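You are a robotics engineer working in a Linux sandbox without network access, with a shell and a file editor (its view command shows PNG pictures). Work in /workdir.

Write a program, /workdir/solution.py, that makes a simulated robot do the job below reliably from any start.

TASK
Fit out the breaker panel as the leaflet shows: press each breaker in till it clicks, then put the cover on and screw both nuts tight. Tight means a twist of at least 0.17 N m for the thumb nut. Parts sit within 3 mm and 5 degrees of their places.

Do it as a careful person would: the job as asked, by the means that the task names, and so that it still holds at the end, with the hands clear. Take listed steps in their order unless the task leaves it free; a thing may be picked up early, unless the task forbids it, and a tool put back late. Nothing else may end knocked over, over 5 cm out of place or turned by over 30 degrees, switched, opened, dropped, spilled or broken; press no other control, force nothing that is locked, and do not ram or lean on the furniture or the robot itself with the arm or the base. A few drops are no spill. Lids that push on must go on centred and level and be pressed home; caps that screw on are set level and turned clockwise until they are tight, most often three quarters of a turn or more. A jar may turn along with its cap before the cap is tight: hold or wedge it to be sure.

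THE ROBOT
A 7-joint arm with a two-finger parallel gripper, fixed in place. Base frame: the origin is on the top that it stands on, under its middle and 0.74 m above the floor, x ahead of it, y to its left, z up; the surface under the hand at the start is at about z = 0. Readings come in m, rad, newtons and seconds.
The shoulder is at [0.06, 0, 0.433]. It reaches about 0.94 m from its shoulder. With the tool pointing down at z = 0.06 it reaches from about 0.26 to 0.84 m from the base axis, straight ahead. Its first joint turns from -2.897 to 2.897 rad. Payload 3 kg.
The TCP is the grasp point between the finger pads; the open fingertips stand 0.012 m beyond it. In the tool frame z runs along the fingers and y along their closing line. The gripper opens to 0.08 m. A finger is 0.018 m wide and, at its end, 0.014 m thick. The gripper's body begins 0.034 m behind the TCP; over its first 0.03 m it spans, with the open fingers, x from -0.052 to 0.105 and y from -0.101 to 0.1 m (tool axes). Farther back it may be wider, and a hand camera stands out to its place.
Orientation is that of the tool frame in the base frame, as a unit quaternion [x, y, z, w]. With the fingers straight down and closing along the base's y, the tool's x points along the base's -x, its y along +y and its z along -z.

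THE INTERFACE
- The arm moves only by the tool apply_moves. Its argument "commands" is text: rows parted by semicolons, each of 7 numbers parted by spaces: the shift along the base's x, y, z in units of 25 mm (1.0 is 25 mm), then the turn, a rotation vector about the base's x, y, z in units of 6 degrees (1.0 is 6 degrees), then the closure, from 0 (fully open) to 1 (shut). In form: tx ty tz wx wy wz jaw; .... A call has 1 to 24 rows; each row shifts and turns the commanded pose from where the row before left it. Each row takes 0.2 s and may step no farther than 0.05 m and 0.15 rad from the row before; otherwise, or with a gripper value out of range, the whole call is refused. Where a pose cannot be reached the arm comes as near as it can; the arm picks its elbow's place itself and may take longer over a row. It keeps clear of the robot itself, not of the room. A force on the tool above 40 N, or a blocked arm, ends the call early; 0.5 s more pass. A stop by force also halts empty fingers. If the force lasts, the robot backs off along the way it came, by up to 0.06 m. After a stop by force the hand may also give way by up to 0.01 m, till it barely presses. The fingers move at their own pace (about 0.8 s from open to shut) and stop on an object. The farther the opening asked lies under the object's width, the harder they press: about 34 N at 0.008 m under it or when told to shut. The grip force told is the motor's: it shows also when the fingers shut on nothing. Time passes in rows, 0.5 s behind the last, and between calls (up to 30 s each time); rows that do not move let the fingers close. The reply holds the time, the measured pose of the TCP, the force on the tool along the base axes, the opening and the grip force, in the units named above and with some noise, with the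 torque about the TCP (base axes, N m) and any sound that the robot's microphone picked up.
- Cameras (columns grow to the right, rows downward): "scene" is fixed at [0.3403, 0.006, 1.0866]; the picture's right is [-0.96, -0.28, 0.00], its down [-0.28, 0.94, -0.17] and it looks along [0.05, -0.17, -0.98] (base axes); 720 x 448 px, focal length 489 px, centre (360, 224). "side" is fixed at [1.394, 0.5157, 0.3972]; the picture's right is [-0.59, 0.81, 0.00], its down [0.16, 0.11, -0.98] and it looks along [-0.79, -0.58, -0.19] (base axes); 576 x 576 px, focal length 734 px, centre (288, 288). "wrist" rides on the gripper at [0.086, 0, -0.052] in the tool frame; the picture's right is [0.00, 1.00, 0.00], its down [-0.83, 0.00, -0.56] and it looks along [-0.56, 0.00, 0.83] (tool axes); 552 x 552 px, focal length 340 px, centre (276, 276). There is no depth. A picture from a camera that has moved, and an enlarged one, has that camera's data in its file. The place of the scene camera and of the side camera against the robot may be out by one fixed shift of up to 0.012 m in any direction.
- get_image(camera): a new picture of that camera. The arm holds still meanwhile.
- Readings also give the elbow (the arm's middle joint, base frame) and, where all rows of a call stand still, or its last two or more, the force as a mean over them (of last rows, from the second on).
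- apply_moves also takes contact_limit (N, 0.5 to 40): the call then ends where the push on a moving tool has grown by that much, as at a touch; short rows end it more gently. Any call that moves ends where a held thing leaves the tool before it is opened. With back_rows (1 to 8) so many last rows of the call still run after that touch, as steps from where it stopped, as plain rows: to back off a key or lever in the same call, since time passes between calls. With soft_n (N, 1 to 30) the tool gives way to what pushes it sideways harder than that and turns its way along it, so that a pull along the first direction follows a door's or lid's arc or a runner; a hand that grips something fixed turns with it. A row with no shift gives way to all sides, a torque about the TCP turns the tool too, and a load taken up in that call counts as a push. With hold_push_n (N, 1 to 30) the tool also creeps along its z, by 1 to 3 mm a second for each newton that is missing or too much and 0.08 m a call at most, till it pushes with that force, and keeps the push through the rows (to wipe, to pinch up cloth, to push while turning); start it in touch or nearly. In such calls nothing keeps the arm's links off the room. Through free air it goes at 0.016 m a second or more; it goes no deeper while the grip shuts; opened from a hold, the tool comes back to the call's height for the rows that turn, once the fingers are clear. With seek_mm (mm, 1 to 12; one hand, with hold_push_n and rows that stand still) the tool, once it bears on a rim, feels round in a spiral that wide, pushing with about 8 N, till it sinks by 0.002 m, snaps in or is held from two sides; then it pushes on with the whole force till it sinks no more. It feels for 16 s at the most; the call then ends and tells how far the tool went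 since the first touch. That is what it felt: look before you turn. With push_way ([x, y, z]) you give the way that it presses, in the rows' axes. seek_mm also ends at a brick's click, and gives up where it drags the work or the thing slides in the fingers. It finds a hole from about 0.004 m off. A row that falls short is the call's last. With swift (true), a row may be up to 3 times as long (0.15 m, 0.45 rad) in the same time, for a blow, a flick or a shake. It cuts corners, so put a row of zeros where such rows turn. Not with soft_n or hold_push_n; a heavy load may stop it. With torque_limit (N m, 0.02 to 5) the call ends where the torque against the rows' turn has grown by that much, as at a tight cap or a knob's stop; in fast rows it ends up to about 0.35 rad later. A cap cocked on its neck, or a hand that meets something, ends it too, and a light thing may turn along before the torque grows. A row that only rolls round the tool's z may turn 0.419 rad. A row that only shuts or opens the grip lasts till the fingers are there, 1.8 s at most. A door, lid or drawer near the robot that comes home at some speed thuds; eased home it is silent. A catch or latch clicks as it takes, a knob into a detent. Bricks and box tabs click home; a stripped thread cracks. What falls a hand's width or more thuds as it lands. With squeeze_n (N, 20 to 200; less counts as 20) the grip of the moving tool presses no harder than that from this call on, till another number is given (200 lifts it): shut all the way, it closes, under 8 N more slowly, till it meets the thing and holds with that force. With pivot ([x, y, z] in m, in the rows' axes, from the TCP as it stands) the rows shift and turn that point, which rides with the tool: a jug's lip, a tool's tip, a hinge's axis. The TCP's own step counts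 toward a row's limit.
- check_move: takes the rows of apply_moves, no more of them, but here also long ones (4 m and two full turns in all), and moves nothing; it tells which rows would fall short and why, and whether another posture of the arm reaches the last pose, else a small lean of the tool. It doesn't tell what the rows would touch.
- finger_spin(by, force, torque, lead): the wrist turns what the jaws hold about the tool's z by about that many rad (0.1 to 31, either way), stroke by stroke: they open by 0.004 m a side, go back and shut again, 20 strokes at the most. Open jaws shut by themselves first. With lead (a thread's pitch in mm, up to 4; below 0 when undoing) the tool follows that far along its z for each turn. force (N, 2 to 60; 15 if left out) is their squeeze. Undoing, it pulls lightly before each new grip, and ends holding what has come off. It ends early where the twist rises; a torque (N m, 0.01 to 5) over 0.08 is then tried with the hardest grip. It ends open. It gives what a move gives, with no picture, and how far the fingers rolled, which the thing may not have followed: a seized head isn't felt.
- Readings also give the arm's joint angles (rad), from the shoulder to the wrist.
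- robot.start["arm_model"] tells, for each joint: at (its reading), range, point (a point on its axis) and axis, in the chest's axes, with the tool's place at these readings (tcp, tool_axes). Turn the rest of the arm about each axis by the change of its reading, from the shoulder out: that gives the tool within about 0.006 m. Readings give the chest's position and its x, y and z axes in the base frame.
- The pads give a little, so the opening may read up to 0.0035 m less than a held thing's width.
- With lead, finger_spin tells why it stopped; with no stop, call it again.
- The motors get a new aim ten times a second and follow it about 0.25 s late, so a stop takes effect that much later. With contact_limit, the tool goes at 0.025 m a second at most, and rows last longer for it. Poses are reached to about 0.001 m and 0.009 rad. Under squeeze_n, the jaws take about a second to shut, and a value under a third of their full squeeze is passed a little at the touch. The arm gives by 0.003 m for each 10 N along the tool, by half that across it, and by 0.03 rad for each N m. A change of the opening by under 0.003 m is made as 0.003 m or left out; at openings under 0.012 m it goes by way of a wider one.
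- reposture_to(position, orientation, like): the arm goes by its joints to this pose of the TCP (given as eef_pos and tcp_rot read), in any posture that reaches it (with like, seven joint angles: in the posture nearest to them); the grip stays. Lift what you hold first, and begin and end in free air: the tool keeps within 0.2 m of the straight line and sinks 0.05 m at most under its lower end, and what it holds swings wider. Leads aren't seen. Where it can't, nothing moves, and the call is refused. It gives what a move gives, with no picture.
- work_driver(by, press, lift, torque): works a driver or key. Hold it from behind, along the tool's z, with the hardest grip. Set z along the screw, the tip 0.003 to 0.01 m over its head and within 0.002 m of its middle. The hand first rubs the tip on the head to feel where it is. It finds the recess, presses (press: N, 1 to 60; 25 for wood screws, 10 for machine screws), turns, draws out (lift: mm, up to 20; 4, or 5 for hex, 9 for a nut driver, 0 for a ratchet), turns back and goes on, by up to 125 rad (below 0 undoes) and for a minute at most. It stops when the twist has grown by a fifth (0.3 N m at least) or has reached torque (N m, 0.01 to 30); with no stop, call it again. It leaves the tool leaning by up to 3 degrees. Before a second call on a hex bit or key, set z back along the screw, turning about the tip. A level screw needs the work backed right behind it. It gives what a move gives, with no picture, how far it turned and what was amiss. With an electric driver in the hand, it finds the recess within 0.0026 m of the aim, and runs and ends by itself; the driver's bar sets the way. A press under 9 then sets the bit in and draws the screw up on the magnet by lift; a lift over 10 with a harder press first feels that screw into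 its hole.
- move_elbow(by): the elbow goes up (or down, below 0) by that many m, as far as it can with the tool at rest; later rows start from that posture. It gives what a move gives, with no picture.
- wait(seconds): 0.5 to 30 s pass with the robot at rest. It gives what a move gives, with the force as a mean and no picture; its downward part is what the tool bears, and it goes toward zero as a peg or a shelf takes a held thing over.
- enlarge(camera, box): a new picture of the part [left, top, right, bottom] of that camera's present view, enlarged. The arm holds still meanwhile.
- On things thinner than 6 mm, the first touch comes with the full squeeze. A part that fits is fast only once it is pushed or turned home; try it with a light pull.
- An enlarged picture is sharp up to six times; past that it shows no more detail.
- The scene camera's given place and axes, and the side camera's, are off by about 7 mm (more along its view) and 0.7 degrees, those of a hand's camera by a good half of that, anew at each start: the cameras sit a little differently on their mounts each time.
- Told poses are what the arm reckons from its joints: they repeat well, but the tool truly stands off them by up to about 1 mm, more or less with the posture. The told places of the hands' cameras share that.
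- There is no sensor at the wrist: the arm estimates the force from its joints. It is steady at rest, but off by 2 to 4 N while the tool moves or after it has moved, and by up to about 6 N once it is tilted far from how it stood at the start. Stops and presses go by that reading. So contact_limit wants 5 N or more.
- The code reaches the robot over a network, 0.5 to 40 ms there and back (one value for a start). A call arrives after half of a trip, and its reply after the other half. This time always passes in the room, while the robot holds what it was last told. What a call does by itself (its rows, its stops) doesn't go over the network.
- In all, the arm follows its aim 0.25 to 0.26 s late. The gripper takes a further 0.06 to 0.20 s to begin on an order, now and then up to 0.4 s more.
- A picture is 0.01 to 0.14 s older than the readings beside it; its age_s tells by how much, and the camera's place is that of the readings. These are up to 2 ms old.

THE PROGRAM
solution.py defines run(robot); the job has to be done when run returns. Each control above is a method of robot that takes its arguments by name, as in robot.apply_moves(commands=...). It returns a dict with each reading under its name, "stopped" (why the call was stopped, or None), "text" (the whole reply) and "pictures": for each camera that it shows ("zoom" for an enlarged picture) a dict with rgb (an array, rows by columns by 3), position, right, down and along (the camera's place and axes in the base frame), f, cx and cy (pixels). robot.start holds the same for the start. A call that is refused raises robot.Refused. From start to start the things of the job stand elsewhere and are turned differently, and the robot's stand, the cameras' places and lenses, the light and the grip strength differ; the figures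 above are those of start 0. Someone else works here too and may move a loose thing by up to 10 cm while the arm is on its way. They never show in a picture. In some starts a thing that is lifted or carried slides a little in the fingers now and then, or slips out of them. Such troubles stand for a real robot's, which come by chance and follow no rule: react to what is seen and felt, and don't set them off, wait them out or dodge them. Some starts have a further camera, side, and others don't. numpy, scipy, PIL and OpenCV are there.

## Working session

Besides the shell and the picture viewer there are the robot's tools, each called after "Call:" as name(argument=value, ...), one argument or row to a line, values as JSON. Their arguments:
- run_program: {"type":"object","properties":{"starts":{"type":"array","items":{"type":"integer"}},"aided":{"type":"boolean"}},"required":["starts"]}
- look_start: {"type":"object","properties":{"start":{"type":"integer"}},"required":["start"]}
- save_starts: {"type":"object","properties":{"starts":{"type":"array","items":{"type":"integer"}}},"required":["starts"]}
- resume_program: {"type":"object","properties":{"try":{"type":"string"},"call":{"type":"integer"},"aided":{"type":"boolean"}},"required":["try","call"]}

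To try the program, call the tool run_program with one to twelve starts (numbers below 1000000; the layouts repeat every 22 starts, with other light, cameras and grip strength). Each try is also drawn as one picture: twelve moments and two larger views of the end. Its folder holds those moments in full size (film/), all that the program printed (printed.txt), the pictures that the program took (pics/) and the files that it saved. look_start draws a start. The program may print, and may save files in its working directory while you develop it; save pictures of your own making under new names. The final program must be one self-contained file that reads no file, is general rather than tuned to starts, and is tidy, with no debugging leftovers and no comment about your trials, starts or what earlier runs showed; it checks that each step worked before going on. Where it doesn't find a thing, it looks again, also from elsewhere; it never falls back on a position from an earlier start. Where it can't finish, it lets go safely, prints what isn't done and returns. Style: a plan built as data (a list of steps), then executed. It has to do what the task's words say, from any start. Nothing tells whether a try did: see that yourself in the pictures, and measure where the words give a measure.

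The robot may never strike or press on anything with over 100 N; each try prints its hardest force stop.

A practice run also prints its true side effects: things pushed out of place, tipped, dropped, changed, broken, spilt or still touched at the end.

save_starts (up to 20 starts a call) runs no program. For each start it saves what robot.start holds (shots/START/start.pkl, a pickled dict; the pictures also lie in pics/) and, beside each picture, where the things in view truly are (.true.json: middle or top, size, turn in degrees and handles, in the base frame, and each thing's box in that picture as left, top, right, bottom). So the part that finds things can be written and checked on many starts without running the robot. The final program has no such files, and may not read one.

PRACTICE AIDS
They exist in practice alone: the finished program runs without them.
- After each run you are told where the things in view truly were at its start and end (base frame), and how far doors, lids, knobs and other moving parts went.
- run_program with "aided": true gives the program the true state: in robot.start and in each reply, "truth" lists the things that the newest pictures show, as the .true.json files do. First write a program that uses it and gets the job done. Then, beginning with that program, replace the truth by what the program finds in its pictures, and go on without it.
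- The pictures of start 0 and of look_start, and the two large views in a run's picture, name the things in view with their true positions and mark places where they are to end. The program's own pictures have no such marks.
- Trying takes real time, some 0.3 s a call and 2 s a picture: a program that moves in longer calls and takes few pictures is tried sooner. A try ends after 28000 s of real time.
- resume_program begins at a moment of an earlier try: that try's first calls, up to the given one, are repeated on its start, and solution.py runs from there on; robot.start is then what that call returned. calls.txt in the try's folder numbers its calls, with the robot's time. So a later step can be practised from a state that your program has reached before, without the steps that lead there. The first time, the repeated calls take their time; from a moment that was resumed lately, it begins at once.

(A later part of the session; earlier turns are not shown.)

View /workdir/v/scenes0.png

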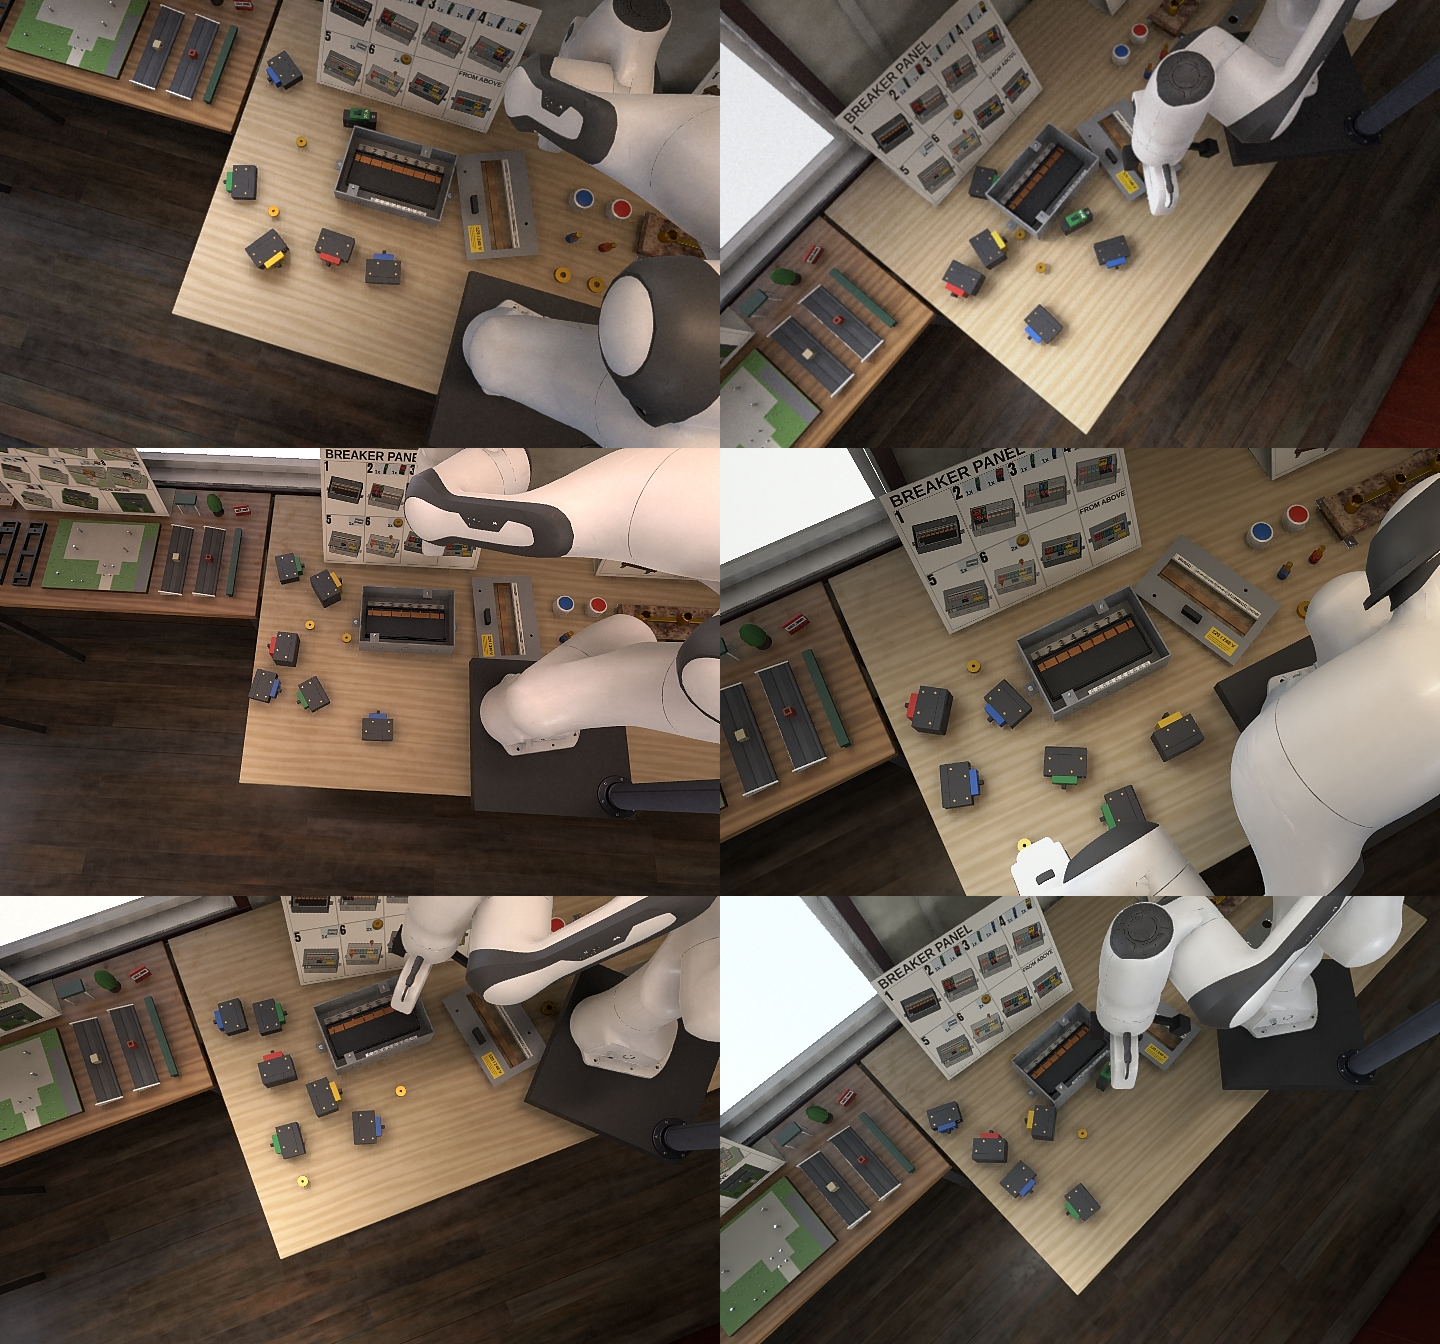

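View /workdir/v/scenes1.png

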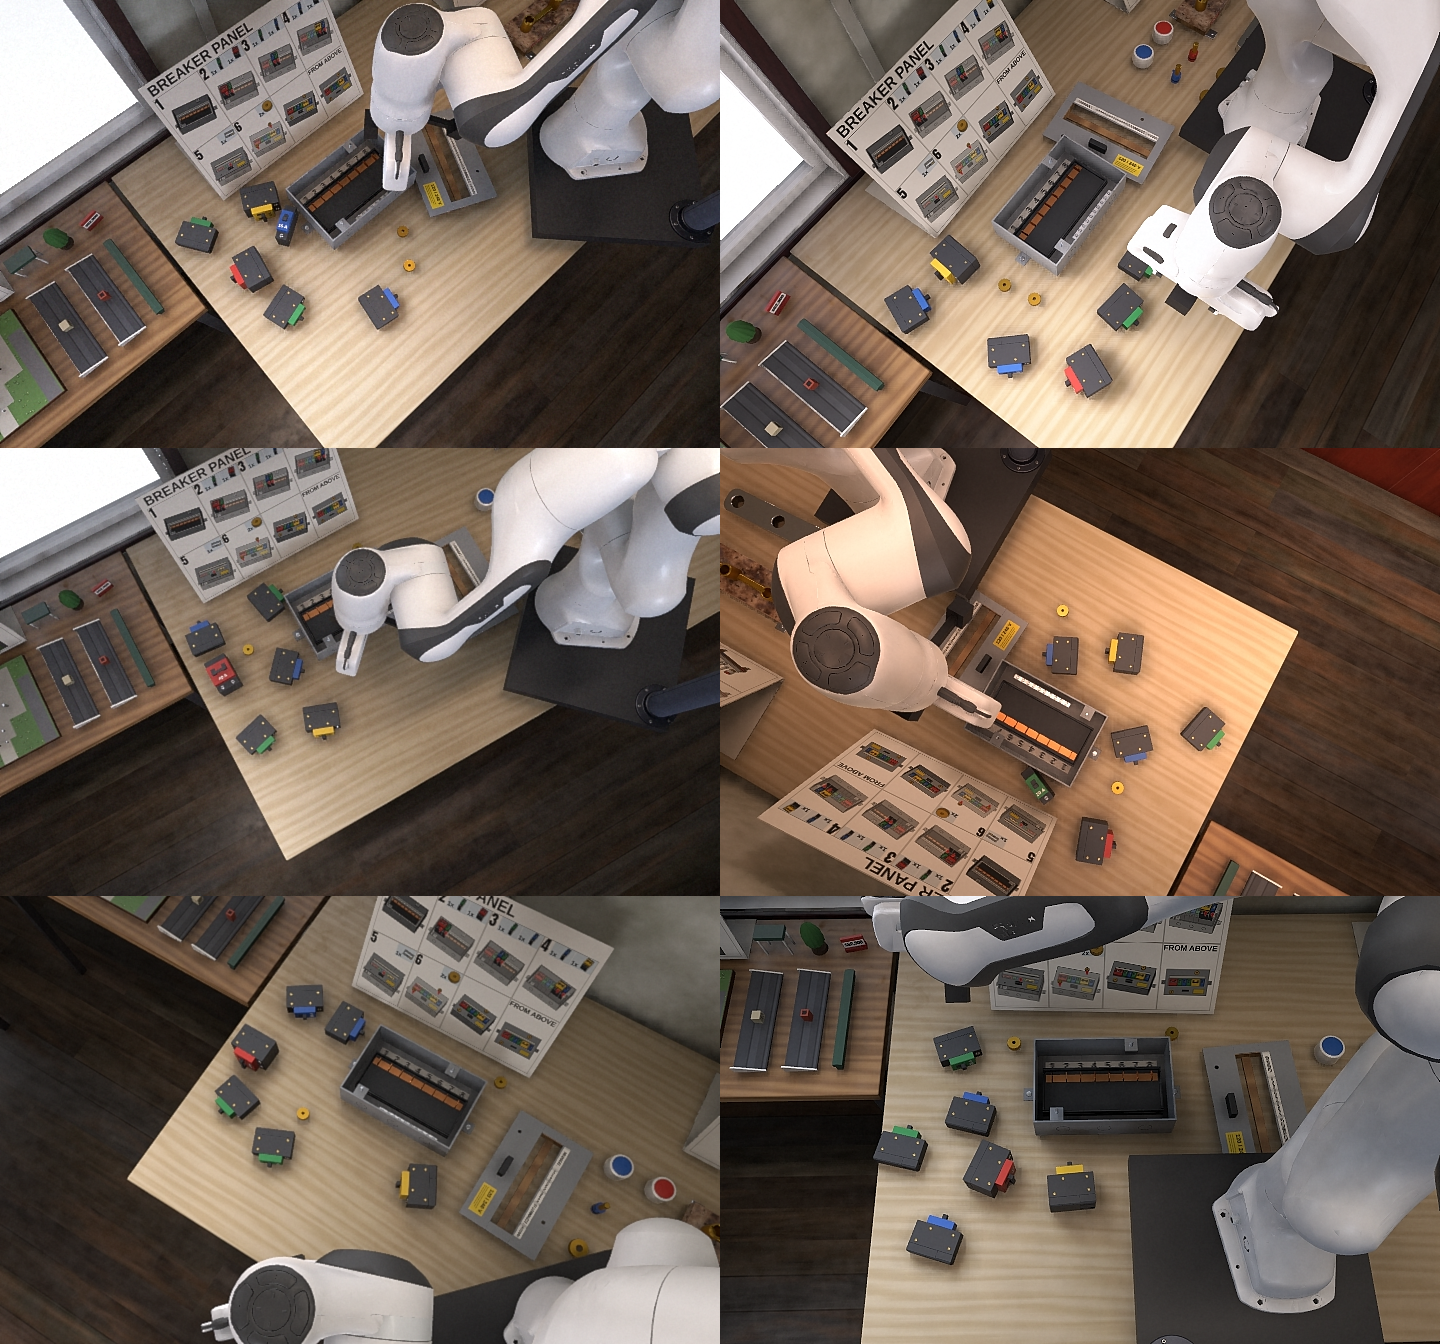

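View /workdir/v/scenes2.png

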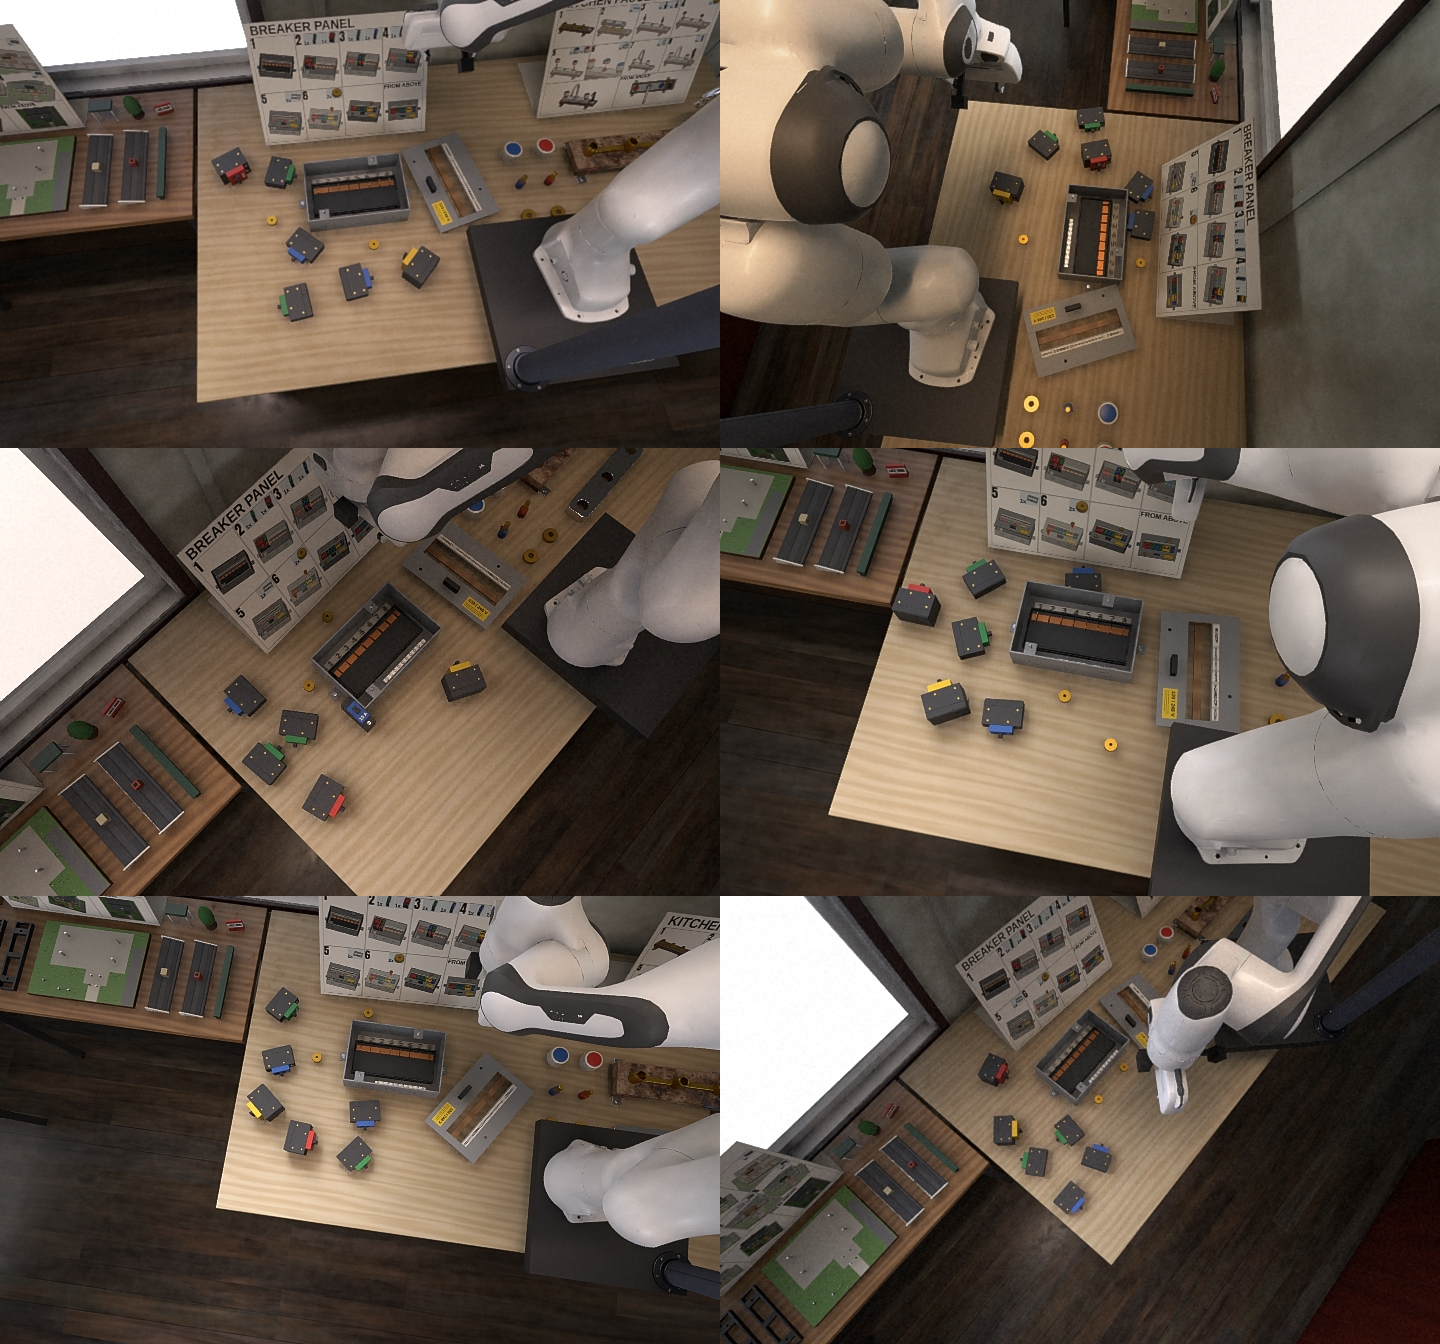

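Call:
look_start(
  start=3,
)

```text
time: 0.0
eef_pos: [0.533, 0.0759, 0.2701]
tcp_rot: [0.0, 1.0, 0.0, 0.0]
ft_force: [0.0, 0.0, 0.0]
moment: [0.0, 0.0, 0.0]
finger_gap: 0.0799
gripper_force: 0.2
joint angles: [0.159, 0.063, 0.0, 2.464, 0.0, 0.614, 0.159]
elbow: [0.1609, 0.0162, 0.7429]
chest position: [-0.0001, -0.0001, 0.433]
chest axes: [[1.0, 0.0, 0.0], [0.0, 1.0, 0.0], [0.0, 0.0, 1.0]]
pictures: runs/003_start3/pics/000_scene.png, runs/003_start3/pics/000_wrist.png, runs/003_start3/pics/000_side.png
```

```bash
cd /workdir; mkdir -p dev; cat > dev/exlib.py <<'EOF'
import numpy as np, cv2, time
from scipy.spatial.transform import Rotation as Rot
def unit(v):
    v=np.asarray(v,float); return v/np.linalg.norm(v)
def down(yaw):
    return Rot.from_euler('z',yaw,degrees=True).as_matrix()@np.diag([-1.,1,-1])
class A:
    def __init__(s,robot):
        s.r=robot; s.last=robot.start; s.jaw=0.0
        s.p=np.array(s.last['eef_pos']); s.R=Rot.from_quat(s.last['tcp_rot']).as_matrix()
    def sync(s):
        s.p=np.array(s.last['eef_pos']); s.R=Rot.from_quat(s.last['tcp_rot']).as_matrix()
    def go(s,p=None,R=None,jaw=None,step=0.04,turn=0.12,hold=1,**kw):
        p=s.p if p is None else np.array(p,float); R=s.R if R is None else R
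        if jaw is not None: s.jaw=jaw
        d=p-s.p; w=Rot.from_matrix(R@s.R.T).as_rotvec()
        n=int(max(1,np.ceil(np.linalg.norm(d)/step),np.ceil(np.linalg.norm(w)/turn)))
        row=' '.join('%.5f'%x for x in [*(d/n/0.025),*(np.degrees(w)/n/6),s.jaw])
        rows=[row]*n+['0 0 0 0 0 0 %.4f'%s.jaw]*hold
        while rows:
            s.last=s.r.apply_moves(commands='; '.join(rows[:24]),**kw); rows=rows[24:]
            if s.last['stopped']:
                print('STOP',s.last['text']); s.sync(); return s.last
        s.p=p; s.R=R
        return s.last
    def camto(s,c,R):
        s.go(np.array(c)-R@np.array([0.086,0,-0.052]),R)
def lookR(along,right):
    a=unit(along); y=unit(np.array(right)-a*np.dot(a,right)); d=np.cross(a,y)
    Ct=np.array([[0,1,0],[-0.8255,0,-0.5644],[-0.5644,0,0.8255]])
    return np.array([y,d,a]).T@Ct
EOF
cat dev/exlib.py > solution.py; cat >> solution.py <<'EOF'
def run(robot):
    a=A(robot)
    print(robot.start.get('truth'))
    a.go([0.2,-0.35,0.35])
    print(a.last['text'], list(a.last['pictures']), a.last.keys())
    R=lookR([0,-0.8,-0.6],[-1,0,0])
    a.camto([0.38,-0.27,0.33],R)
    print(a.last['text'])
    r=robot.get_image(camera='wrist'); print(r['text'])
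    for box in ([0,100,300,400],[252,100,552,400]):
        r=robot.enlarge(camera='wrist',box=box); print(r['text'],{k:(v if k!='rgb' else v.shape) for k,v in r['pictures']['zoom'].items()})
    R=lookR([0,0,-1],[-1,0,0])
    a.camto([0.35,-0.29,0.35],R)
    r=robot.get_image(camera='wrist')
    r=robot.enlarge(camera='wrist',box=[126,126,426,426])
    R=lookR([0,0,-1],[-1,0,0])
    a.camto([0.5,-0.1,0.3],R)
    r=robot.get_image(camera='wrist')
    r=robot.enlarge(camera='wrist',box=[126,126,426,426])
    a.camto([0.13,-0.3,0.35],lookR([0,0,-1],[-1,-1,0]))
    r=robot.get_image(camera='wrist')
    r=robot.enlarge(camera='wrist',box=[126,126,426,426])
    print(r.get('truth'))
EOF
```

```text
(no output)
```

Call:
run_program(
  starts=[0],
  aided=true,
)

```text
start 0: the program ran to its end; ended at 14 s after 14 calls; force stops 0; side effects: none; picture: runs/004_start0/film.png
truly, at the start (base frame, m): panel cover middle [0.116, -0.302, 0.03], turned 111.0 degrees; red double breaker middle [0.435, -0.098, 0.025], turned 114.0 degrees; green breaker middle [0.465, -0.404, 0.037], turned -79.0 degrees; blue breaker middle [0.68, -0.471, 0.012], turned 77.0 degrees; green breaker middle [0.687, -0.188, 0.012], turned 42.0 degrees; yellow double breaker middle [0.567, -0.052, 0.025], turned 170.0 degrees; blue breaker middle [0.32, -0.094, 0.012], turned -50.0 degrees; thumb nut middle [0.583, -0.321, 0.007], turned 131.0 degrees; thumb nut middle [0.593, -0.146, 0.007], turned 66.0 degrees; cover rest middle [0.116, -0.302, 0.009], turned -159.0 degrees; blue knob middle [-0.065, -0.365, 0.019], turned 0.0 degrees; blue cartridge middle [-0.065, -0.275, 0.027], turned -110.0 degrees; panel leaflet middle [0.382, -0.565, 0.133], turned 179.0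 degrees; red knob middle [-0.15, -0.365, 0.019], turned 0.0 degrees; red cartridge middle [-0.14, -0.275, 0.027], turned -160.0 degrees; bonnet nut middle [-0.065, -0.19, 0.006], turned 0.0 degrees
truly, at the end (base frame, m): panel cover middle [0.116, -0.302, 0.03], turned 111.0 degrees; red double breaker middle [0.435, -0.098, 0.025], turned 114.0 degrees; green breaker middle [0.465, -0.404, 0.037], turned -79.0 degrees; blue breaker middle [0.68, -0.471, 0.012], turned 77.0 degrees; green breaker middle [0.687, -0.188, 0.012], turned 42.0 degrees; yellow double breaker middle [0.567, -0.052, 0.025], turned 170.0 degrees; blue breaker middle [0.32, -0.094, 0.012], turned -50.0 degrees; thumb nut middle [0.583, -0.321, 0.007], turned 131.0 degrees; thumb nut middle [0.593, -0.146, 0.007], turned 66.0 degrees; cover rest middle [0.116, -0.302, 0.009], turned -159.0 degrees; blue cartridge middle [-0.065, -0.275, 0.027], turned -110.0 degrees; bonnet nut middle [-0.065, -0.19, 0.006], turned 0.0 degrees; blue knob middle [-0.065, -0.365, 0.019], turned 0.0 degrees; red cartridge middle [-0.14, -0.275, 0.027], turned -160.0 degrees; bonnet nut middle [-0.14, -0.19, 0.006], turned 0.0 degrees; panel leaflet middle [0.382, -0.565, 0.133], turned 179.0 degrees
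array([-1.    ,  0.0026, -0.0035]), 'down': array([ 0.0044,  0.5927, -0.8054]), 'along': array([ 0.    , -0.8054, -0.5927]), 'f': 626.3, 'cx': 44.2, 'cy': 323.8, 'age_s': 0.032, 'rgb': (552, 552, 3)}
[{'name': 'panel cover', 'centre': [0.116, -0.302, 0.03], 'size': [0.242, 0.16, 0.024], 'yaw': 111.0, 'tilt': 0, 'foot_top_z': [0.018, 0.042]}, {'name': 'red double breaker', 'centre': [0.435, -0.098, 0.025], 'size': [0.05, 0.076, 0.074], 'yaw': 114.0, 'tilt': 90, 'foot_top_z': [0.0, 0.05]}, {'name': 'green breaker', 'centre': [0.465, -0.404, 0.037], 'size': [0.025, 0.076, 0.074], 'yaw': -79.0, 'tilt': 0, 'foot_top_z': [0.0, 0.074]}, {'name': 'blue breaker', 'centre': [0.68, -0.471, 0.012], 'size': [0.025, 0.076, 0.074], 'yaw': 77.0, 'tilt': 90, 'foot_top_z': [0.0, 0.025]}, {'name': 'green breaker', 'centre': [0.687, -0.188, 0.012], 'size': [0.025, 0.076, 0.074], 'yaw': 42.0, 'tilt': 90, 'foot_top_z': [0.0, 0.025]}, {'name': 'yellow double breaker', 'centre': [0.567, -0.052, 0.025], 'size': [0.05, 0.076, 0.074], 'yaw': 170.0, 'tilt': 90, 'foot_top_z': [0.0, 0.05]}, {'name': 'blue breaker', 'centre': [0.32, -0.094, 0.012], 'size': [0.025, 0.076, 0.074], 'yaw': -50.0, 'tilt': 90, 'foot_top_z': [0.0, 0.025]}, {'name': 'thumb nut', 'centre': [0.583, -0.321, 0.007], 'size': [0.025, 0.025, 0.014], 'yaw': 131.0, 'tilt': 0, 'foot_top_z': [0.0, 0.014]}, {'name': 'thumb nut', 'centre': [0.593, -0.146, 0.007], 'size': [0.025, 0.025, 0.014], 'yaw': 66.0, 'tilt': 0, 'foot_top_z': [0.0, 0.014]}, {'name': 'cover rest', 'centre': [0.116, -0.302, 0.009], 'size': [0.11, 0.236, 0.018], 'yaw': -159.0, 'tilt': 0, 'foot_top_z': [0.0, 0.018]}, {'name': 'blue cartridge', 'centre': [-0.065, -0.275, 0.027], 'size': [0.026, 0.02, 0.054], 'yaw': -110.0, 'tilt': 0, 'foot_top_z': [0.0, 0.054]}, {'name':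 'bonnet nut', 'centre': [-0.065, -0.19, 0.006], 'size': [0.035, 0.035, 0.012], 'yaw': 0.0, 'tilt': 0, 'foot_top_z': [0.0, 0.012]}, {'name': 'blue knob', 'centre': [-0.065, -0.365, 0.019], 'size': [0.047, 0.047, 0.037], 'yaw': 0.0, 'tilt': 0, 'foot_top_z': [0.0, 0.037]}, {'name': 'red cartridge', 'centre': [-0.14, -0.275, 0.027], 'size': [0.026, 0.02, 0.054], 'yaw': -160.0, 'tilt': 0, 'foot_top_z': [0.0, 0.054]}, {'name': 'bonnet nut', 'centre': [-0.14, -0.19, 0.006], 'size': [0.035, 0.035, 0.012], 'yaw': 0.0, 'tilt': 0, 'foot_top_z': [0.0, 0.012]}, {'name': 'panel leaflet', 'centre': [0.382, -0.565, 0.133], 'size': [0.42, 0.193, 0.265], 'yaw': 179.0, 'tilt': 0, 'foot_top_z': [0.0, 0.265]}]
```

```bash
cd /workdir; ls -R runs/004_start0; cat runs/004_start0/calls.txt; cut -c1-600 runs/004_start0/printed.txt | head -90
```

```text
runs/004_start0:
calls.txt
film
film.png
pics
printed.txt
solution.py

runs/004_start0/film:
00_0s.png
01_0s.png
02_6s.png
03_6s.png
04_6s.png
05_6s.png
06_14s.png
07_14s.png
08_14s.png
09_14s.png
10_14s.png
11_14s.png

runs/004_start0/pics:
000_scene.json
000_scene.png
000_side.json
000_side.png
000_wrist.json
000_wrist.png
004_wrist.json
004_wrist.png
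005_zoom.json
005_zoom.png
006_zoom.json
006_zoom.png
008_wrist.json
008_wrist.png
009_zoom.json
009_zoom.png
011_wrist.json
011_wrist.png
012_zoom.json
012_zoom.png
015_wrist.json
015_wrist.png
016_zoom.json
016_zoom.png
1 1.6 s apply_moves
2 5.9 s apply_moves
3 5.9 s get_image
4 6.0 s enlarge
5 6.0 s enlarge
6 8.3 s apply_moves
7 8.4 s get_image
8 8.4 s enlarge
9 10.5 s apply_moves
10 10.6 s get_image
11 10.6 s enlarge
12 14.1 s apply_moves
13 14.1 s get_image
14 14.1 s enlarge
[{'name': 'panel cover', 'centre': [0.116, -0.302, 0.03], 'size': [0.242, 0.16, 0.024], 'yaw': 111.0, 'tilt': 0, 'foot_top_z': [0.018, 0.042]}, {'name': 'red double breaker', 'centre': [0.435, -0.098, 0.025], 'size': [0.05, 0.076, 0.074], 'yaw': 114.0, 'tilt': 90, 'foot_top_z': [0.0, 0.05]}, {'name': 'green breaker', 'centre': [0.465, -0.404, 0.037], 'size': [0.025, 0.076, 0.074], 'yaw': -79.0, 'tilt': 0, 'foot_top_z': [0.0, 0.074]}, {'name': 'blue breaker', 'centre': [0.68, -0.471, 0.012], 'size': [0.025, 0.076, 0.074], 'yaw': 77.0, 'tilt': 90, 'foot_top_z': [0.0, 0.025]}, {'name': 'green bre
time: 1.6
eef_pos: [0.1998, -0.3497, 0.3496]
tcp_rot: [0.0, 1.0, 0.0, 0.0]
ft_force: [-1.8, 0.0, 0.8]
moment: [0.01, -0.17, -0.12]
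finger_gap: 0.08
gripper_force: 0.0
joint angles: [-1.293, -0.412, 0.106, 2.723, 0.058, 0.829, -1.234]
elbow: [0.0541, 0.052, 0.755]
joints allow a turn about the tool's z of: [4.014, -3.316]
chest position: [0.0001, -0.0, 0.4329]
chest axes: [[1.0, 0.0, 0.0], [0.0, 1.0, 0.0], [0.0, 0.0, 1.0]] [] dict_keys(['stopped', 'text', 'time', 'eef_pos', 'tcp_rot', 'ft_force', 'moment', 'finger_gap', 'gripper_force', 'joint angles', 'elbow', "joints allow a turn about the tool's z of", 'chest position', 'chest axes', 'truth', 'pictures'])
time: 5.9
eef_pos: [0.3802, -0.3176, 0.2418]
tcp_rot: [-0.508, 0.51, -0.491, -0.491]
ft_force: [0.2, 0.6, 2.6]
moment: [0.31, 0.14, -0.18]
finger_gap: 0.08
gripper_force: 0.0
joint angles: [-1.321, 0.555, 0.89, 2.669, -2.138, 1.847, -0.302]
elbow: [0.174, -0.1877, 0.6739]
joints allow a turn about the tool's z of: [2.793, -3.316]
chest position: [0.0001, -0.0, 0.4329]
chest axes: [[1.0, 0.0, 0.0], [0.0, 1.0, 0.0], [0.0, 0.0, 1.0]]
taken
1.84 times; it has an f, cx and cy of its own {'position': array([ 0.3788, -0.2691,  0.3306]), 'right': array([-1.    ,  0.0025, -0.0035]), 'down': array([ 0.0043,  0.5926, -0.8054]), 'along': array([ 1.000e-04, -8.054e-01, -5.926e-01]), 'f': 626.3, 'cx': 507.8, 'cy': 323.8, 'age_s': 0.025, 'rgb': (552, 552, 3)}
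1.84 times; it has an f, cx and cy of its own {'position': array([ 0.3787, -0.2691,  0.3306]), 'right': array([-1.    ,  0.0026, -0.0035]), 'down': array([ 0.0044,  0.5927, -0.8054]), 'along': array([ 0.    , -0.8054, -0.5927]), 'f': 626.3, 'cx': 44.2, 'cy': 323.8, 'age_s': 0.032, 'rgb': (552, 552, 3)}
[{'name': 'panel cover', 'centre': [0.116, -0.302, 0.03], 'size': [0.242, 0.16, 0.024], 'yaw': 111.0, 'tilt': 0, 'foot_top_z': [0.018, 0.042]}, {'name': 'red double breaker', 'centre': [0.435, -0.098, 0.025], 'size': [0.05, 0.076, 0.074], 'yaw': 114.0, 'tilt': 90, 'foot_top_z': [0.0, 0.05]}, {'name': 'green breaker', 'centre': [0.465, -0.404, 0.037], 'size': [0.025, 0.076, 0.074], 'yaw': -79.0, 'tilt': 0, 'foot_top_z': [0.0, 0.074]}, {'name': 'blue breaker', 'centre': [0.68, -0.471, 0.012], 'size': [0.025, 0.076, 0.074], 'yaw': 77.0, 'tilt': 90, 'foot_top_z': [0.0, 0.025]}, {'name': 'green bre
```

```bash
cd /workdir; cat > dev/mont.py <<'EOF'
import sys
from PIL import Image, ImageDraw
out=sys.argv[1]; cols=int(sys.argv[2]); fs=sys.argv[3:]
ims=[Image.open(f).convert('RGB') for f in fs]
w=max(i.width for i in ims); h=max(i.height for i in ims)
rows=(len(ims)+cols-1)//cols
im=Image.new('RGB',(w*cols,h*rows))
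for k,i in enumerate(ims):
    im.paste(i,((k%cols)*w,(k//cols)*h)); ImageDraw.Draw(im).text(((k%cols)*w+3,(k//cols)*h+3),fs[k].split('/')[-1],fill=(255,255,0))
im.save(out)
EOF
P=runs/004_start0/pics; python3 dev/mont.py v/m.png 3 $P/004_wrist.png $P/005_zoom.png $P/006_zoom.png $P/009_zoom.png $P/012_zoom.png $P/016_zoom.png
```

```text
(no output)
```

View /workdir/v/m.png

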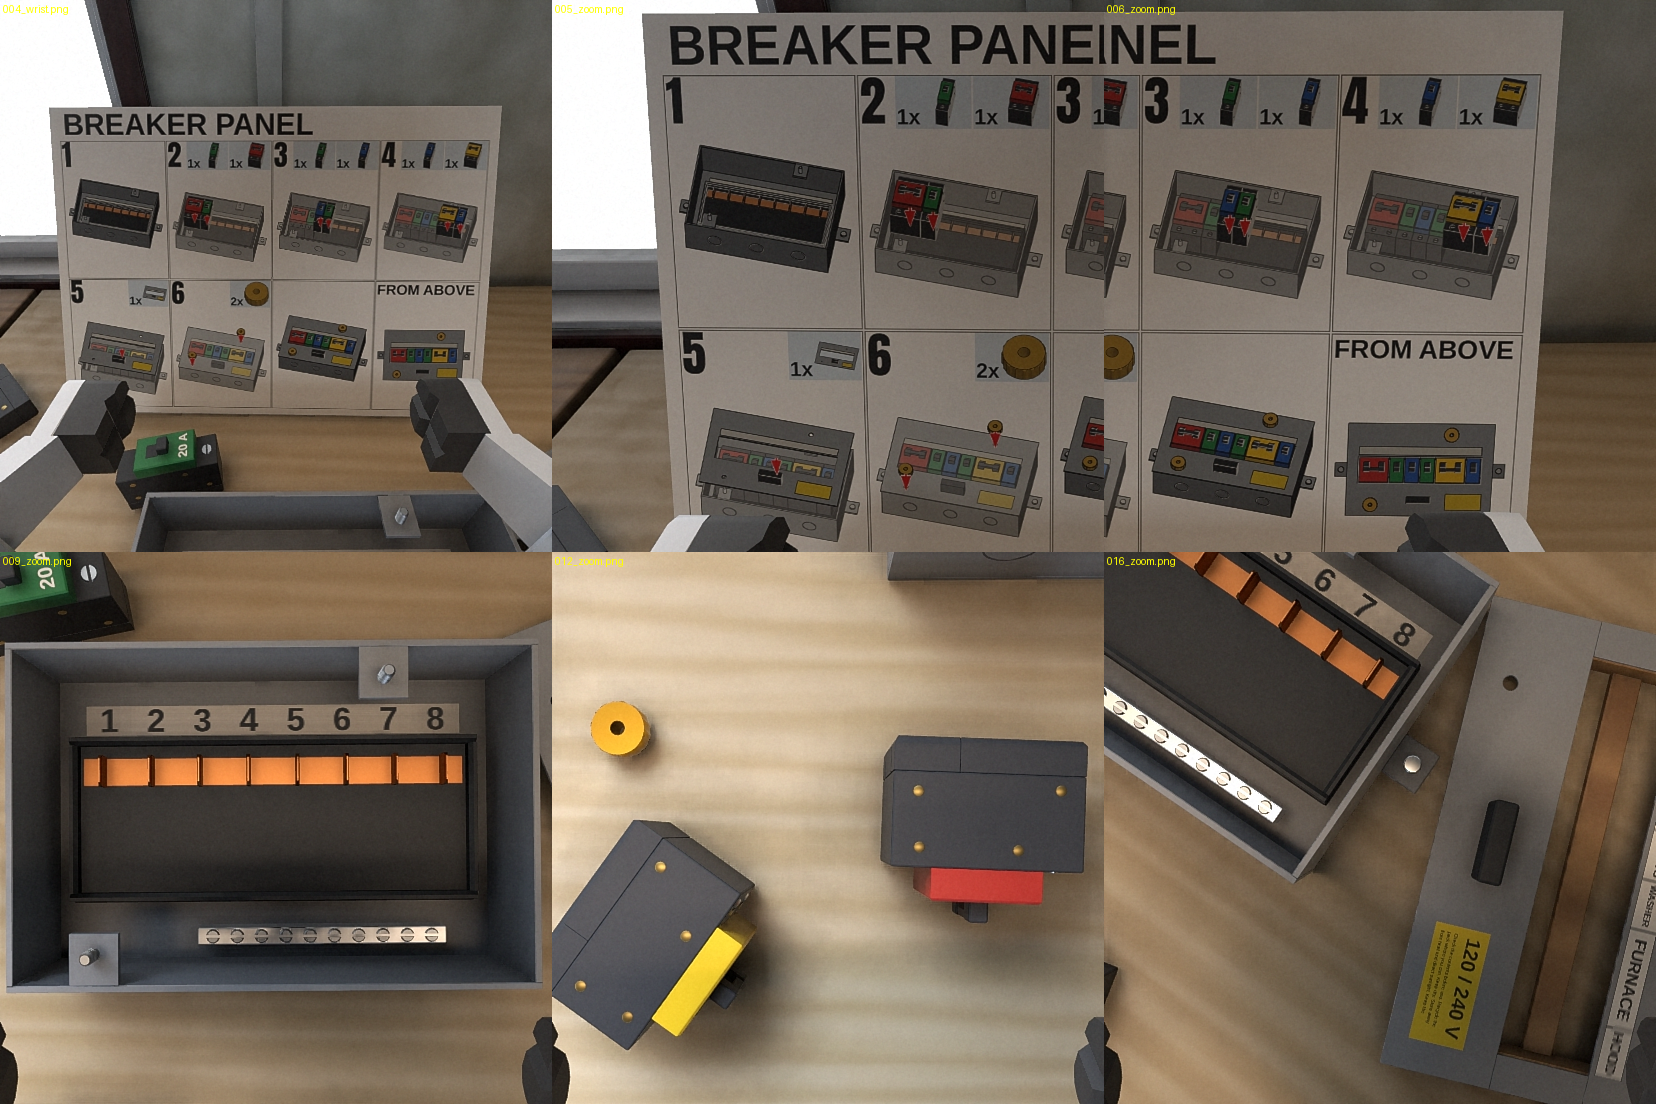

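```bash
cd /workdir; cat >> dev/exlib.py <<'EOF'
import pickle
SAVED=[]
def proj(pic,P):
    d=np.asarray(P,float)-pic['position']
    z=d@pic['along']
    return np.stack([pic['cx']+pic['f']*(d@pic['right'])/z,pic['cy']+pic['f']*(d@pic['down'])/z],-1)
def snap(a,name,P=None,size=None,cam='wrist'):
    r=a.r.get_image(camera=cam); pic=r['pictures'][cam]
    if P is not None:
        u=proj(pic,P); h=pic['f']*size/2/np.dot(np.array(P)-pic['position'],pic['along'])
        H,W=pic['rgb'].shape[:2]
        h=min(h,H/2)
        u=np.clip(u,h,[W-h,H-h])
        r=a.r.enlarge(camera=cam,box=[int(u[0]-h),int(u[1]-h),int(u[0]+h),int(u[1]+h)]); pic=r['pictures']['zoom']
    d=dict(pic); d['eef']=r['eef_pos']; d['rot']=r['tcp_rot']; d['q']=r['joint angles']; d['gap']=r['finger_gap']; d['truth']=r.get('truth')
    pickle.dump(d,open(name+'.pkl','wb')); cv2.imwrite(name+'.png',pic['rgb'][...,::-1])
    return pic
def view(a,name,P,az,el,dist,size,flip=False):
    az=np.radians(az); el=np.radians(el)
    o=np.array([np.cos(az)*np.cos(el),np.sin(az)*np.cos(el),np.sin(el)])
    right=np.array([-np.sin(az),np.cos(az),0])*(-1 if flip else 1)
    R=lookR(-o,right); p=np.array(P)+o*dist-R@np.array([0.086,0,-0.052])
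    a.go([a.p[0],a.p[1],max(a.p[2],0.3)],hold=0)
    try:
        a.last=a.r.reposture_to(position=[float(p[0]),float(p[1]),max(float(p[2]),0.3)],orientation=[float(x) for x in Rot.from_matrix(R).as_quat()]); a.sync()
    except Exception as e:
        print(name,'refused',e); return
    a.go(p,R,hold=2)
    print(name,a.last['eef_pos'],p.round(3),a.last['joint angles'])
    snap(a,name,P,size)
EOF
cat dev/exlib.py > solution.py; cat >> solution.py <<'EOF'
def run(robot):
    a=A(robot)
    a.go([0.2,-0.35,0.35])
    R=lookR([0,-0.8,-0.6],[-1,0,0])
    a.camto([0.38,-0.27,0.33],R)
    for i,(x,y) in enumerate([(218,228),(325,228),(432,228),(322,348),(424,350)]):
        robot.enlarge(camera='wrist',box=[x-50,y-50,x+50,y+50])
    a.go([0.5,0.0,0.3],down(0))
    snap(a,'hand0',[0.5,0,0.38],0.35,'side')
    a.go([0.6,0.0,0.38],down(33))
    snap(a,'hand1',[0.6,0,0.46],0.3,'side')
    a.go([0.6,0.0,0.38],down(33-90))
    snap(a,'hand2',[0.6,0,0.46],0.3,'side')
    snap(a,'hand2f',[0.6,0,0.39],0.1,'side')
    B=[0.32,-0.094,0.012]
    for az in (0,90,180,270):
        view(a,f'blue_{az}',B,az-50,50,0.28,0.12,flip=(az in (0,90)))
    B=[0.435,-0.098,0.025]
    for az in (0,90,180,270):
        view(a,f'red_{az}',B,az+114,50,0.28,0.12,flip=(az in (180,270)))
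    view(a,'red_top',B,180,90,0.25,0.12)
    view(a,'blue_top',[0.32,-0.094,0.012],180,90,0.25,0.12)
    view(a,'green_top',[0.465,-0.404,0.037],90,85,0.3,0.12)
    view(a,'green_obl',[0.465,-0.404,0.037],120,55,0.3,0.12)
    view(a,'nut',[0.593,-0.146,0.007],180,45,0.25,0.06)
    Pn=[0.345,-0.285,0.03]
    for az,el in ((90,90),(90,55),(180,55),(135,50),(45,55)):
        view(a,f'panel_{az}_{el}',Pn,az,el,0.35,0.3)
    for az,el in ((90,90),(90,50),(45,50)):
        view(a,f'cover_{az}_{el}',[0.116,-0.302,0.02],az,el,0.38,0.3)
EOF
```

```text
(no output)
```

Call:
run_program(
  starts=[0],
)

```text
start 0: the program crashed; ended at 10 s after 10 calls; force stops 0; side effects: none; picture: runs/005_start0/film.png
truly, at the start (base frame, m): panel cover middle [0.116, -0.302, 0.03], turned 111.0 degrees; red double breaker middle [0.435, -0.098, 0.025], turned 114.0 degrees; green breaker middle [0.465, -0.404, 0.037], turned -79.0 degrees; blue breaker middle [0.68, -0.471, 0.012], turned 77.0 degrees; green breaker middle [0.687, -0.188, 0.012], turned 42.0 degrees; yellow double breaker middle [0.567, -0.052, 0.025], turned 170.0 degrees; blue breaker middle [0.32, -0.094, 0.012], turned -50.0 degrees; thumb nut middle [0.583, -0.321, 0.007], turned 131.0 degrees; thumb nut middle [0.593, -0.146, 0.007], turned 66.0 degrees; cover rest middle [0.116, -0.302, 0.009], turned -159.0 degrees; blue knob middle [-0.065, -0.365, 0.019], turned 0.0 degrees; blue cartridge middle [-0.065, -0.275, 0.027], turned -110.0 degrees; panel leaflet middle [0.382, -0.565, 0.133], turned 179.0 degrees; red knob middle [-0.15, -0.365, 0.019], turned 0.0 degrees; red cartridge middle [-0.14, -0.275, 0.027], turned -160.0 degrees; bonnet nut middle [-0.065, -0.19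, 0.006], turned 0.0 degrees
truly, at the end (base frame, m): panel cover middle [0.116, -0.302, 0.03], turned 111.0 degrees; red double breaker middle [0.435, -0.098, 0.025], turned 114.0 degrees; green breaker middle [0.465, -0.404, 0.037], turned -79.0 degrees; blue breaker middle [0.68, -0.471, 0.012], turned 77.0 degrees; green breaker middle [0.687, -0.188, 0.012], turned 42.0 degrees; yellow double breaker middle [0.567, -0.052, 0.025], turned 170.0 degrees; blue breaker middle [0.32, -0.094, 0.012], turned -50.0 degrees; thumb nut middle [0.583, -0.321, 0.007], turned 131.0 degrees; thumb nut middle [0.593, -0.146, 0.007], turned 66.0 degrees
Traceback (most recent call last):
  File "solution.py", line 70, in run
    snap(a,'hand0',[0.5,0,0.38],0.35,'side')
    ~~~~^^^^^^^^^^^^^^^^^^^^^^^^^^^^^^^^^^^^
  File "solution.py", line 46, in snap
    d=dict(pic); d['eef']=r['eef_pos']; d['rot']=r['tcp_rot']; d['q']=r['joint angles']; d['gap']=r['finger_gap']; d['truth']=r.get('truth')
                          ~^^^^^^^^^^^
KeyError: 'eef_pos'
```

```bash
cd /workdir; for f in dev/exlib.py solution.py; do sed -i "s/d=dict(pic); d\['eef'\]=r\['eef_pos'\]; d\['rot'\]=r\['tcp_rot'\]; d\['q'\]=r\['joint angles'\]; d\['gap'\]=r\['finger_gap'\]/d=dict(pic); l=a.last; d['eef']=l['eef_pos']; d['rot']=l['tcp_rot']; d['q']=l['joint angles']; d['gap']=l['finger_gap']/" $f; done; grep -n "l=a.last" solution.py
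```

```text
46:    d=dict(pic); l=a.last; d['eef']=l['eef_pos']; d['rot']=l['tcp_rot']; d['q']=l['joint angles']; d['gap']=l['finger_gap']; d['truth']=r.get('truth')
```

Call:
run_program(
  starts=[0],
  aided=true,
)

```text
start 0: the program ran to its end; ended at 139 s after 114 calls; force stops 0; side effects: none; picture: runs/006_start0/film.png
truly, at the start (base frame, m): panel cover middle [0.116, -0.302, 0.03], turned 111.0 degrees; red double breaker middle [0.435, -0.098, 0.025], turned 114.0 degrees; green breaker middle [0.465, -0.404, 0.037], turned -79.0 degrees; blue breaker middle [0.68, -0.471, 0.012], turned 77.0 degrees; green breaker middle [0.687, -0.188, 0.012], turned 42.0 degrees; yellow double breaker middle [0.567, -0.052, 0.025], turned 170.0 degrees; blue breaker middle [0.32, -0.094, 0.012], turned -50.0 degrees; thumb nut middle [0.583, -0.321, 0.007], turned 131.0 degrees; thumb nut middle [0.593, -0.146, 0.007], turned 66.0 degrees; cover rest middle [0.116, -0.302, 0.009], turned -159.0 degrees; blue knob middle [-0.065, -0.365, 0.019], turned 0.0 degrees; blue cartridge middle [-0.065, -0.275, 0.027], turned -110.0 degrees; panel leaflet middle [0.382, -0.565, 0.133], turned 179.0 degrees; red knob middle [-0.15, -0.365, 0.019], turned 0.0 degrees; red cartridge middle [-0.14, -0.275, 0.027], turned -160.0 degrees; bonnet nut middle [-0.065, -0.19, 0.006], turned 0.0 degrees
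truly, at the end (base frame, m): panel cover middle [0.116, -0.302, 0.03], turned 111.0 degrees; red double breaker middle [0.435, -0.098, 0.025], turned 113.0 degrees; green breaker middle [0.465, -0.404, 0.037], turned -79.0 degrees; blue breaker middle [0.68, -0.471, 0.012], turned 77.0 degrees; green breaker middle [0.687, -0.188, 0.012], turned 42.0 degrees; yellow double breaker middle [0.567, -0.052, 0.025], turned 170.0 degrees; blue breaker middle [0.32, -0.094, 0.012], turned -50.0 degrees; thumb nut middle [0.583, -0.321, 0.007], turned 131.0 degrees; thumb nut middle [0.593, -0.146, 0.007], turned 66.0 degrees; cover rest middle [0.116, -0.302, 0.009], turned -159.0 degrees; bonnet nut middle [-0.065, -0.19, 0.006], turned 0.0 degrees; blue cartridge middle [-0.065, -0.275, 0.027], turned -110.0 degrees; blue knob middle [-0.065, -0.365, 0.019], turned 0.0 degrees; panel leaflet middle [0.382, -0.565, 0.133], turned 179.0 degrees
blue_0 [0.3773, -0.1626, 0.1832] [ 0.377 -0.162  0.183] [0.988, -0.962, -1.744, 2.683, -1.306, 0.984, -1.906]
blue_90 [0.388, -0.0373, 0.1833] [ 0.388 -0.037  0.183] [1.297, -1.025, -1.688, 2.763, -1.438, 1.124, -2.993]
blue_180 refused it found no way there; nothing moved
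blue_270 [0.2028, -0.1923, 0.1296] [ 0.203 -0.192  0.13 ] [-1.758, 0.569, 0.183, 2.627, 0.831, 1.194, 0.033]
red_0 [0.3723, 0.0415, 0.1425] [0.373 0.042 0.143] [0.162, 0.595, 0.478, 2.602, -1.426, 1.557, 0.04]
red_90 [0.2945, -0.1599, 0.1424] [ 0.295 -0.16   0.143] [-2.07, 0.644, 0.668, 2.798, 1.29, 0.88, -0.065]
red_180 [0.4707, -0.1795, 0.1959] [ 0.471 -0.18   0.196] [-0.251, 0.206, -0.157, 2.517, 0.209, 0.503, -2.581]
red_270 [0.5167, -0.0618, 0.1969] [ 0.517 -0.062  0.196] [1.583, -1.246, -1.712, 2.351, -1.4, 1.34, -2.82]
red_top [0.3932, -0.0985, 0.1835] [ 0.393 -0.098  0.184] [1.134, -0.675, -1.925, 2.768, -2.66, 0.3, -1.491]
blue_top [0.2784, -0.094, 0.2799] [ 0.278 -0.094  0.171] [-0.178, -0.574, -0.888, 3.032, -2.716, -0.195, -1.457]
green_top [0.4649, -0.3455, 0.2404] [ 0.465 -0.344  0.241] [-0.632, 0.23, -0.021, 2.372, -1.428, 0.527, -0.939]
green_obl [0.3874, -0.2712, 0.1836] [ 0.388 -0.271  0.184] [-1.079, 0.311, 0.511, 2.808, -2.632, 1.229, -0.173]
nut [0.4519, -0.1461, 0.0918] [ 0.451 -0.146  0.09 ] [1.042, -1.466, -2.307, 2.494, 2.1, 0.56, -0.916]
panel_90_90 [0.3444, -0.2425, 0.2881] [ 0.345 -0.243  0.289] [-0.288, -0.328, -0.363, 2.871, -1.314, 0.602, -1.086]
panel_90_55 [0.3449, -0.103, 0.2176] [ 0.345 -0.103  0.218] [0.267, 0.14, -0.047, 2.822, -1.285, 1.25, -0.188]
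panel_180_55 [0.163, -0.2852, 0.2175] [ 0.163 -0.285  0.218] [-0.215, -0.846, -1.857, 2.916, 0.51, 0.592, 0.693]
panel_135_50 refused it found no way there; nothing moved
panel_45_55 [0.4729, -0.1563, 0.2181] [ 0.474 -0.156  0.218] [0.059, 0.569, -0.098, 2.04, -0.712, 1.567, -0.41]
cover_90_90 [0.1157, -0.2601, 0.308] [ 0.116 -0.26   0.309] [-1.299, -0.564, 0.459, 3.016, 2.45, -0.229, 1.368]
cover_90_50 refused it found no way there; nothing moved
cover_45_50 [0.269, -0.1489, 0.214] [ 0.27  -0.148  0.214] [-0.168, 0.286, 0.113, 2.655, -0.822, 1.459, -0.129]
```

```bash
cd /workdir; R=runs/006_start0; ls $R $R/pics | head -120 | tr '\n' ' '; P=$R/pics; python3 dev/mont.py v/m.png 3 $(ls $P/*zoom.png | head -5) $R/hand0.png; python3 dev/mont.py v/m2.png 3 $R/hand1.png $R/hand2.png $R/hand2f.png
```

```text
runs/006_start0: blue_0.pkl blue_0.png blue_270.pkl blue_270.png blue_90.pkl blue_90.png blue_top.pkl blue_top.png calls.txt cover_45_50.pkl cover_45_50.png cover_90_90.pkl cover_90_90.png film film.png green_obl.pkl green_obl.png green_top.pkl green_top.png hand0.pkl hand0.png hand1.pkl hand1.png hand2.pkl hand2.png hand2f.pkl hand2f.png nut.pkl nut.png panel_180_55.pkl panel_180_55.png panel_45_55.pkl panel_45_55.png panel_90_55.pkl panel_90_55.png panel_90_90.pkl panel_90_90.png pics printed.txt red_0.pkl red_0.png red_180.pkl red_180.png red_270.pkl red_270.png red_90.pkl red_90.png red_top.pkl red_top.png solution.py  runs/006_start0/pics: 000_scene.json 000_scene.png 000_side.json 000_side.png 000_wrist.json 000_wrist.png 004_zoom.json 004_zoom.png 005_zoom.json 005_zoom.png 006_zoom.json 006_zoom.png 007_zoom.json 007_zoom.png 008_zoom.json 008_zoom.png 010_side.json 010_side.png 011_zoom.json 011_zoom.png 014_side.json 014_side.png 015_zoom.json 015_zoom.png 017_side.json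 017_side.png 018_zoom.json 018_zoom.png 019_side.json 019_side.png 020_zoom.json 020_zoom.png 025_wrist.json 025_wrist.png 026_zoom.json 026_zoom.png 031_wrist.json 031_wrist.png 032_zoom.json 032_zoom.png 039_wrist.json 039_wrist.png 040_zoom.json 040_zoom.png 045_wrist.json 045_wrist.png 046_zoom.json 046_zoom.png 051_wrist.json 051_wrist.png 052_zoom.json 052_zoom.png 057_wrist.json 057_wrist.png 058_zoom.json 058_zoom.png 063_wrist.json 063_wrist.png 064_zoom.json 064_zoom.png 069_wrist.json 069_wrist.png 070_zoom.json 070_zoom.png 075_wrist.json 075_wrist.png 076_zoom.json 
```

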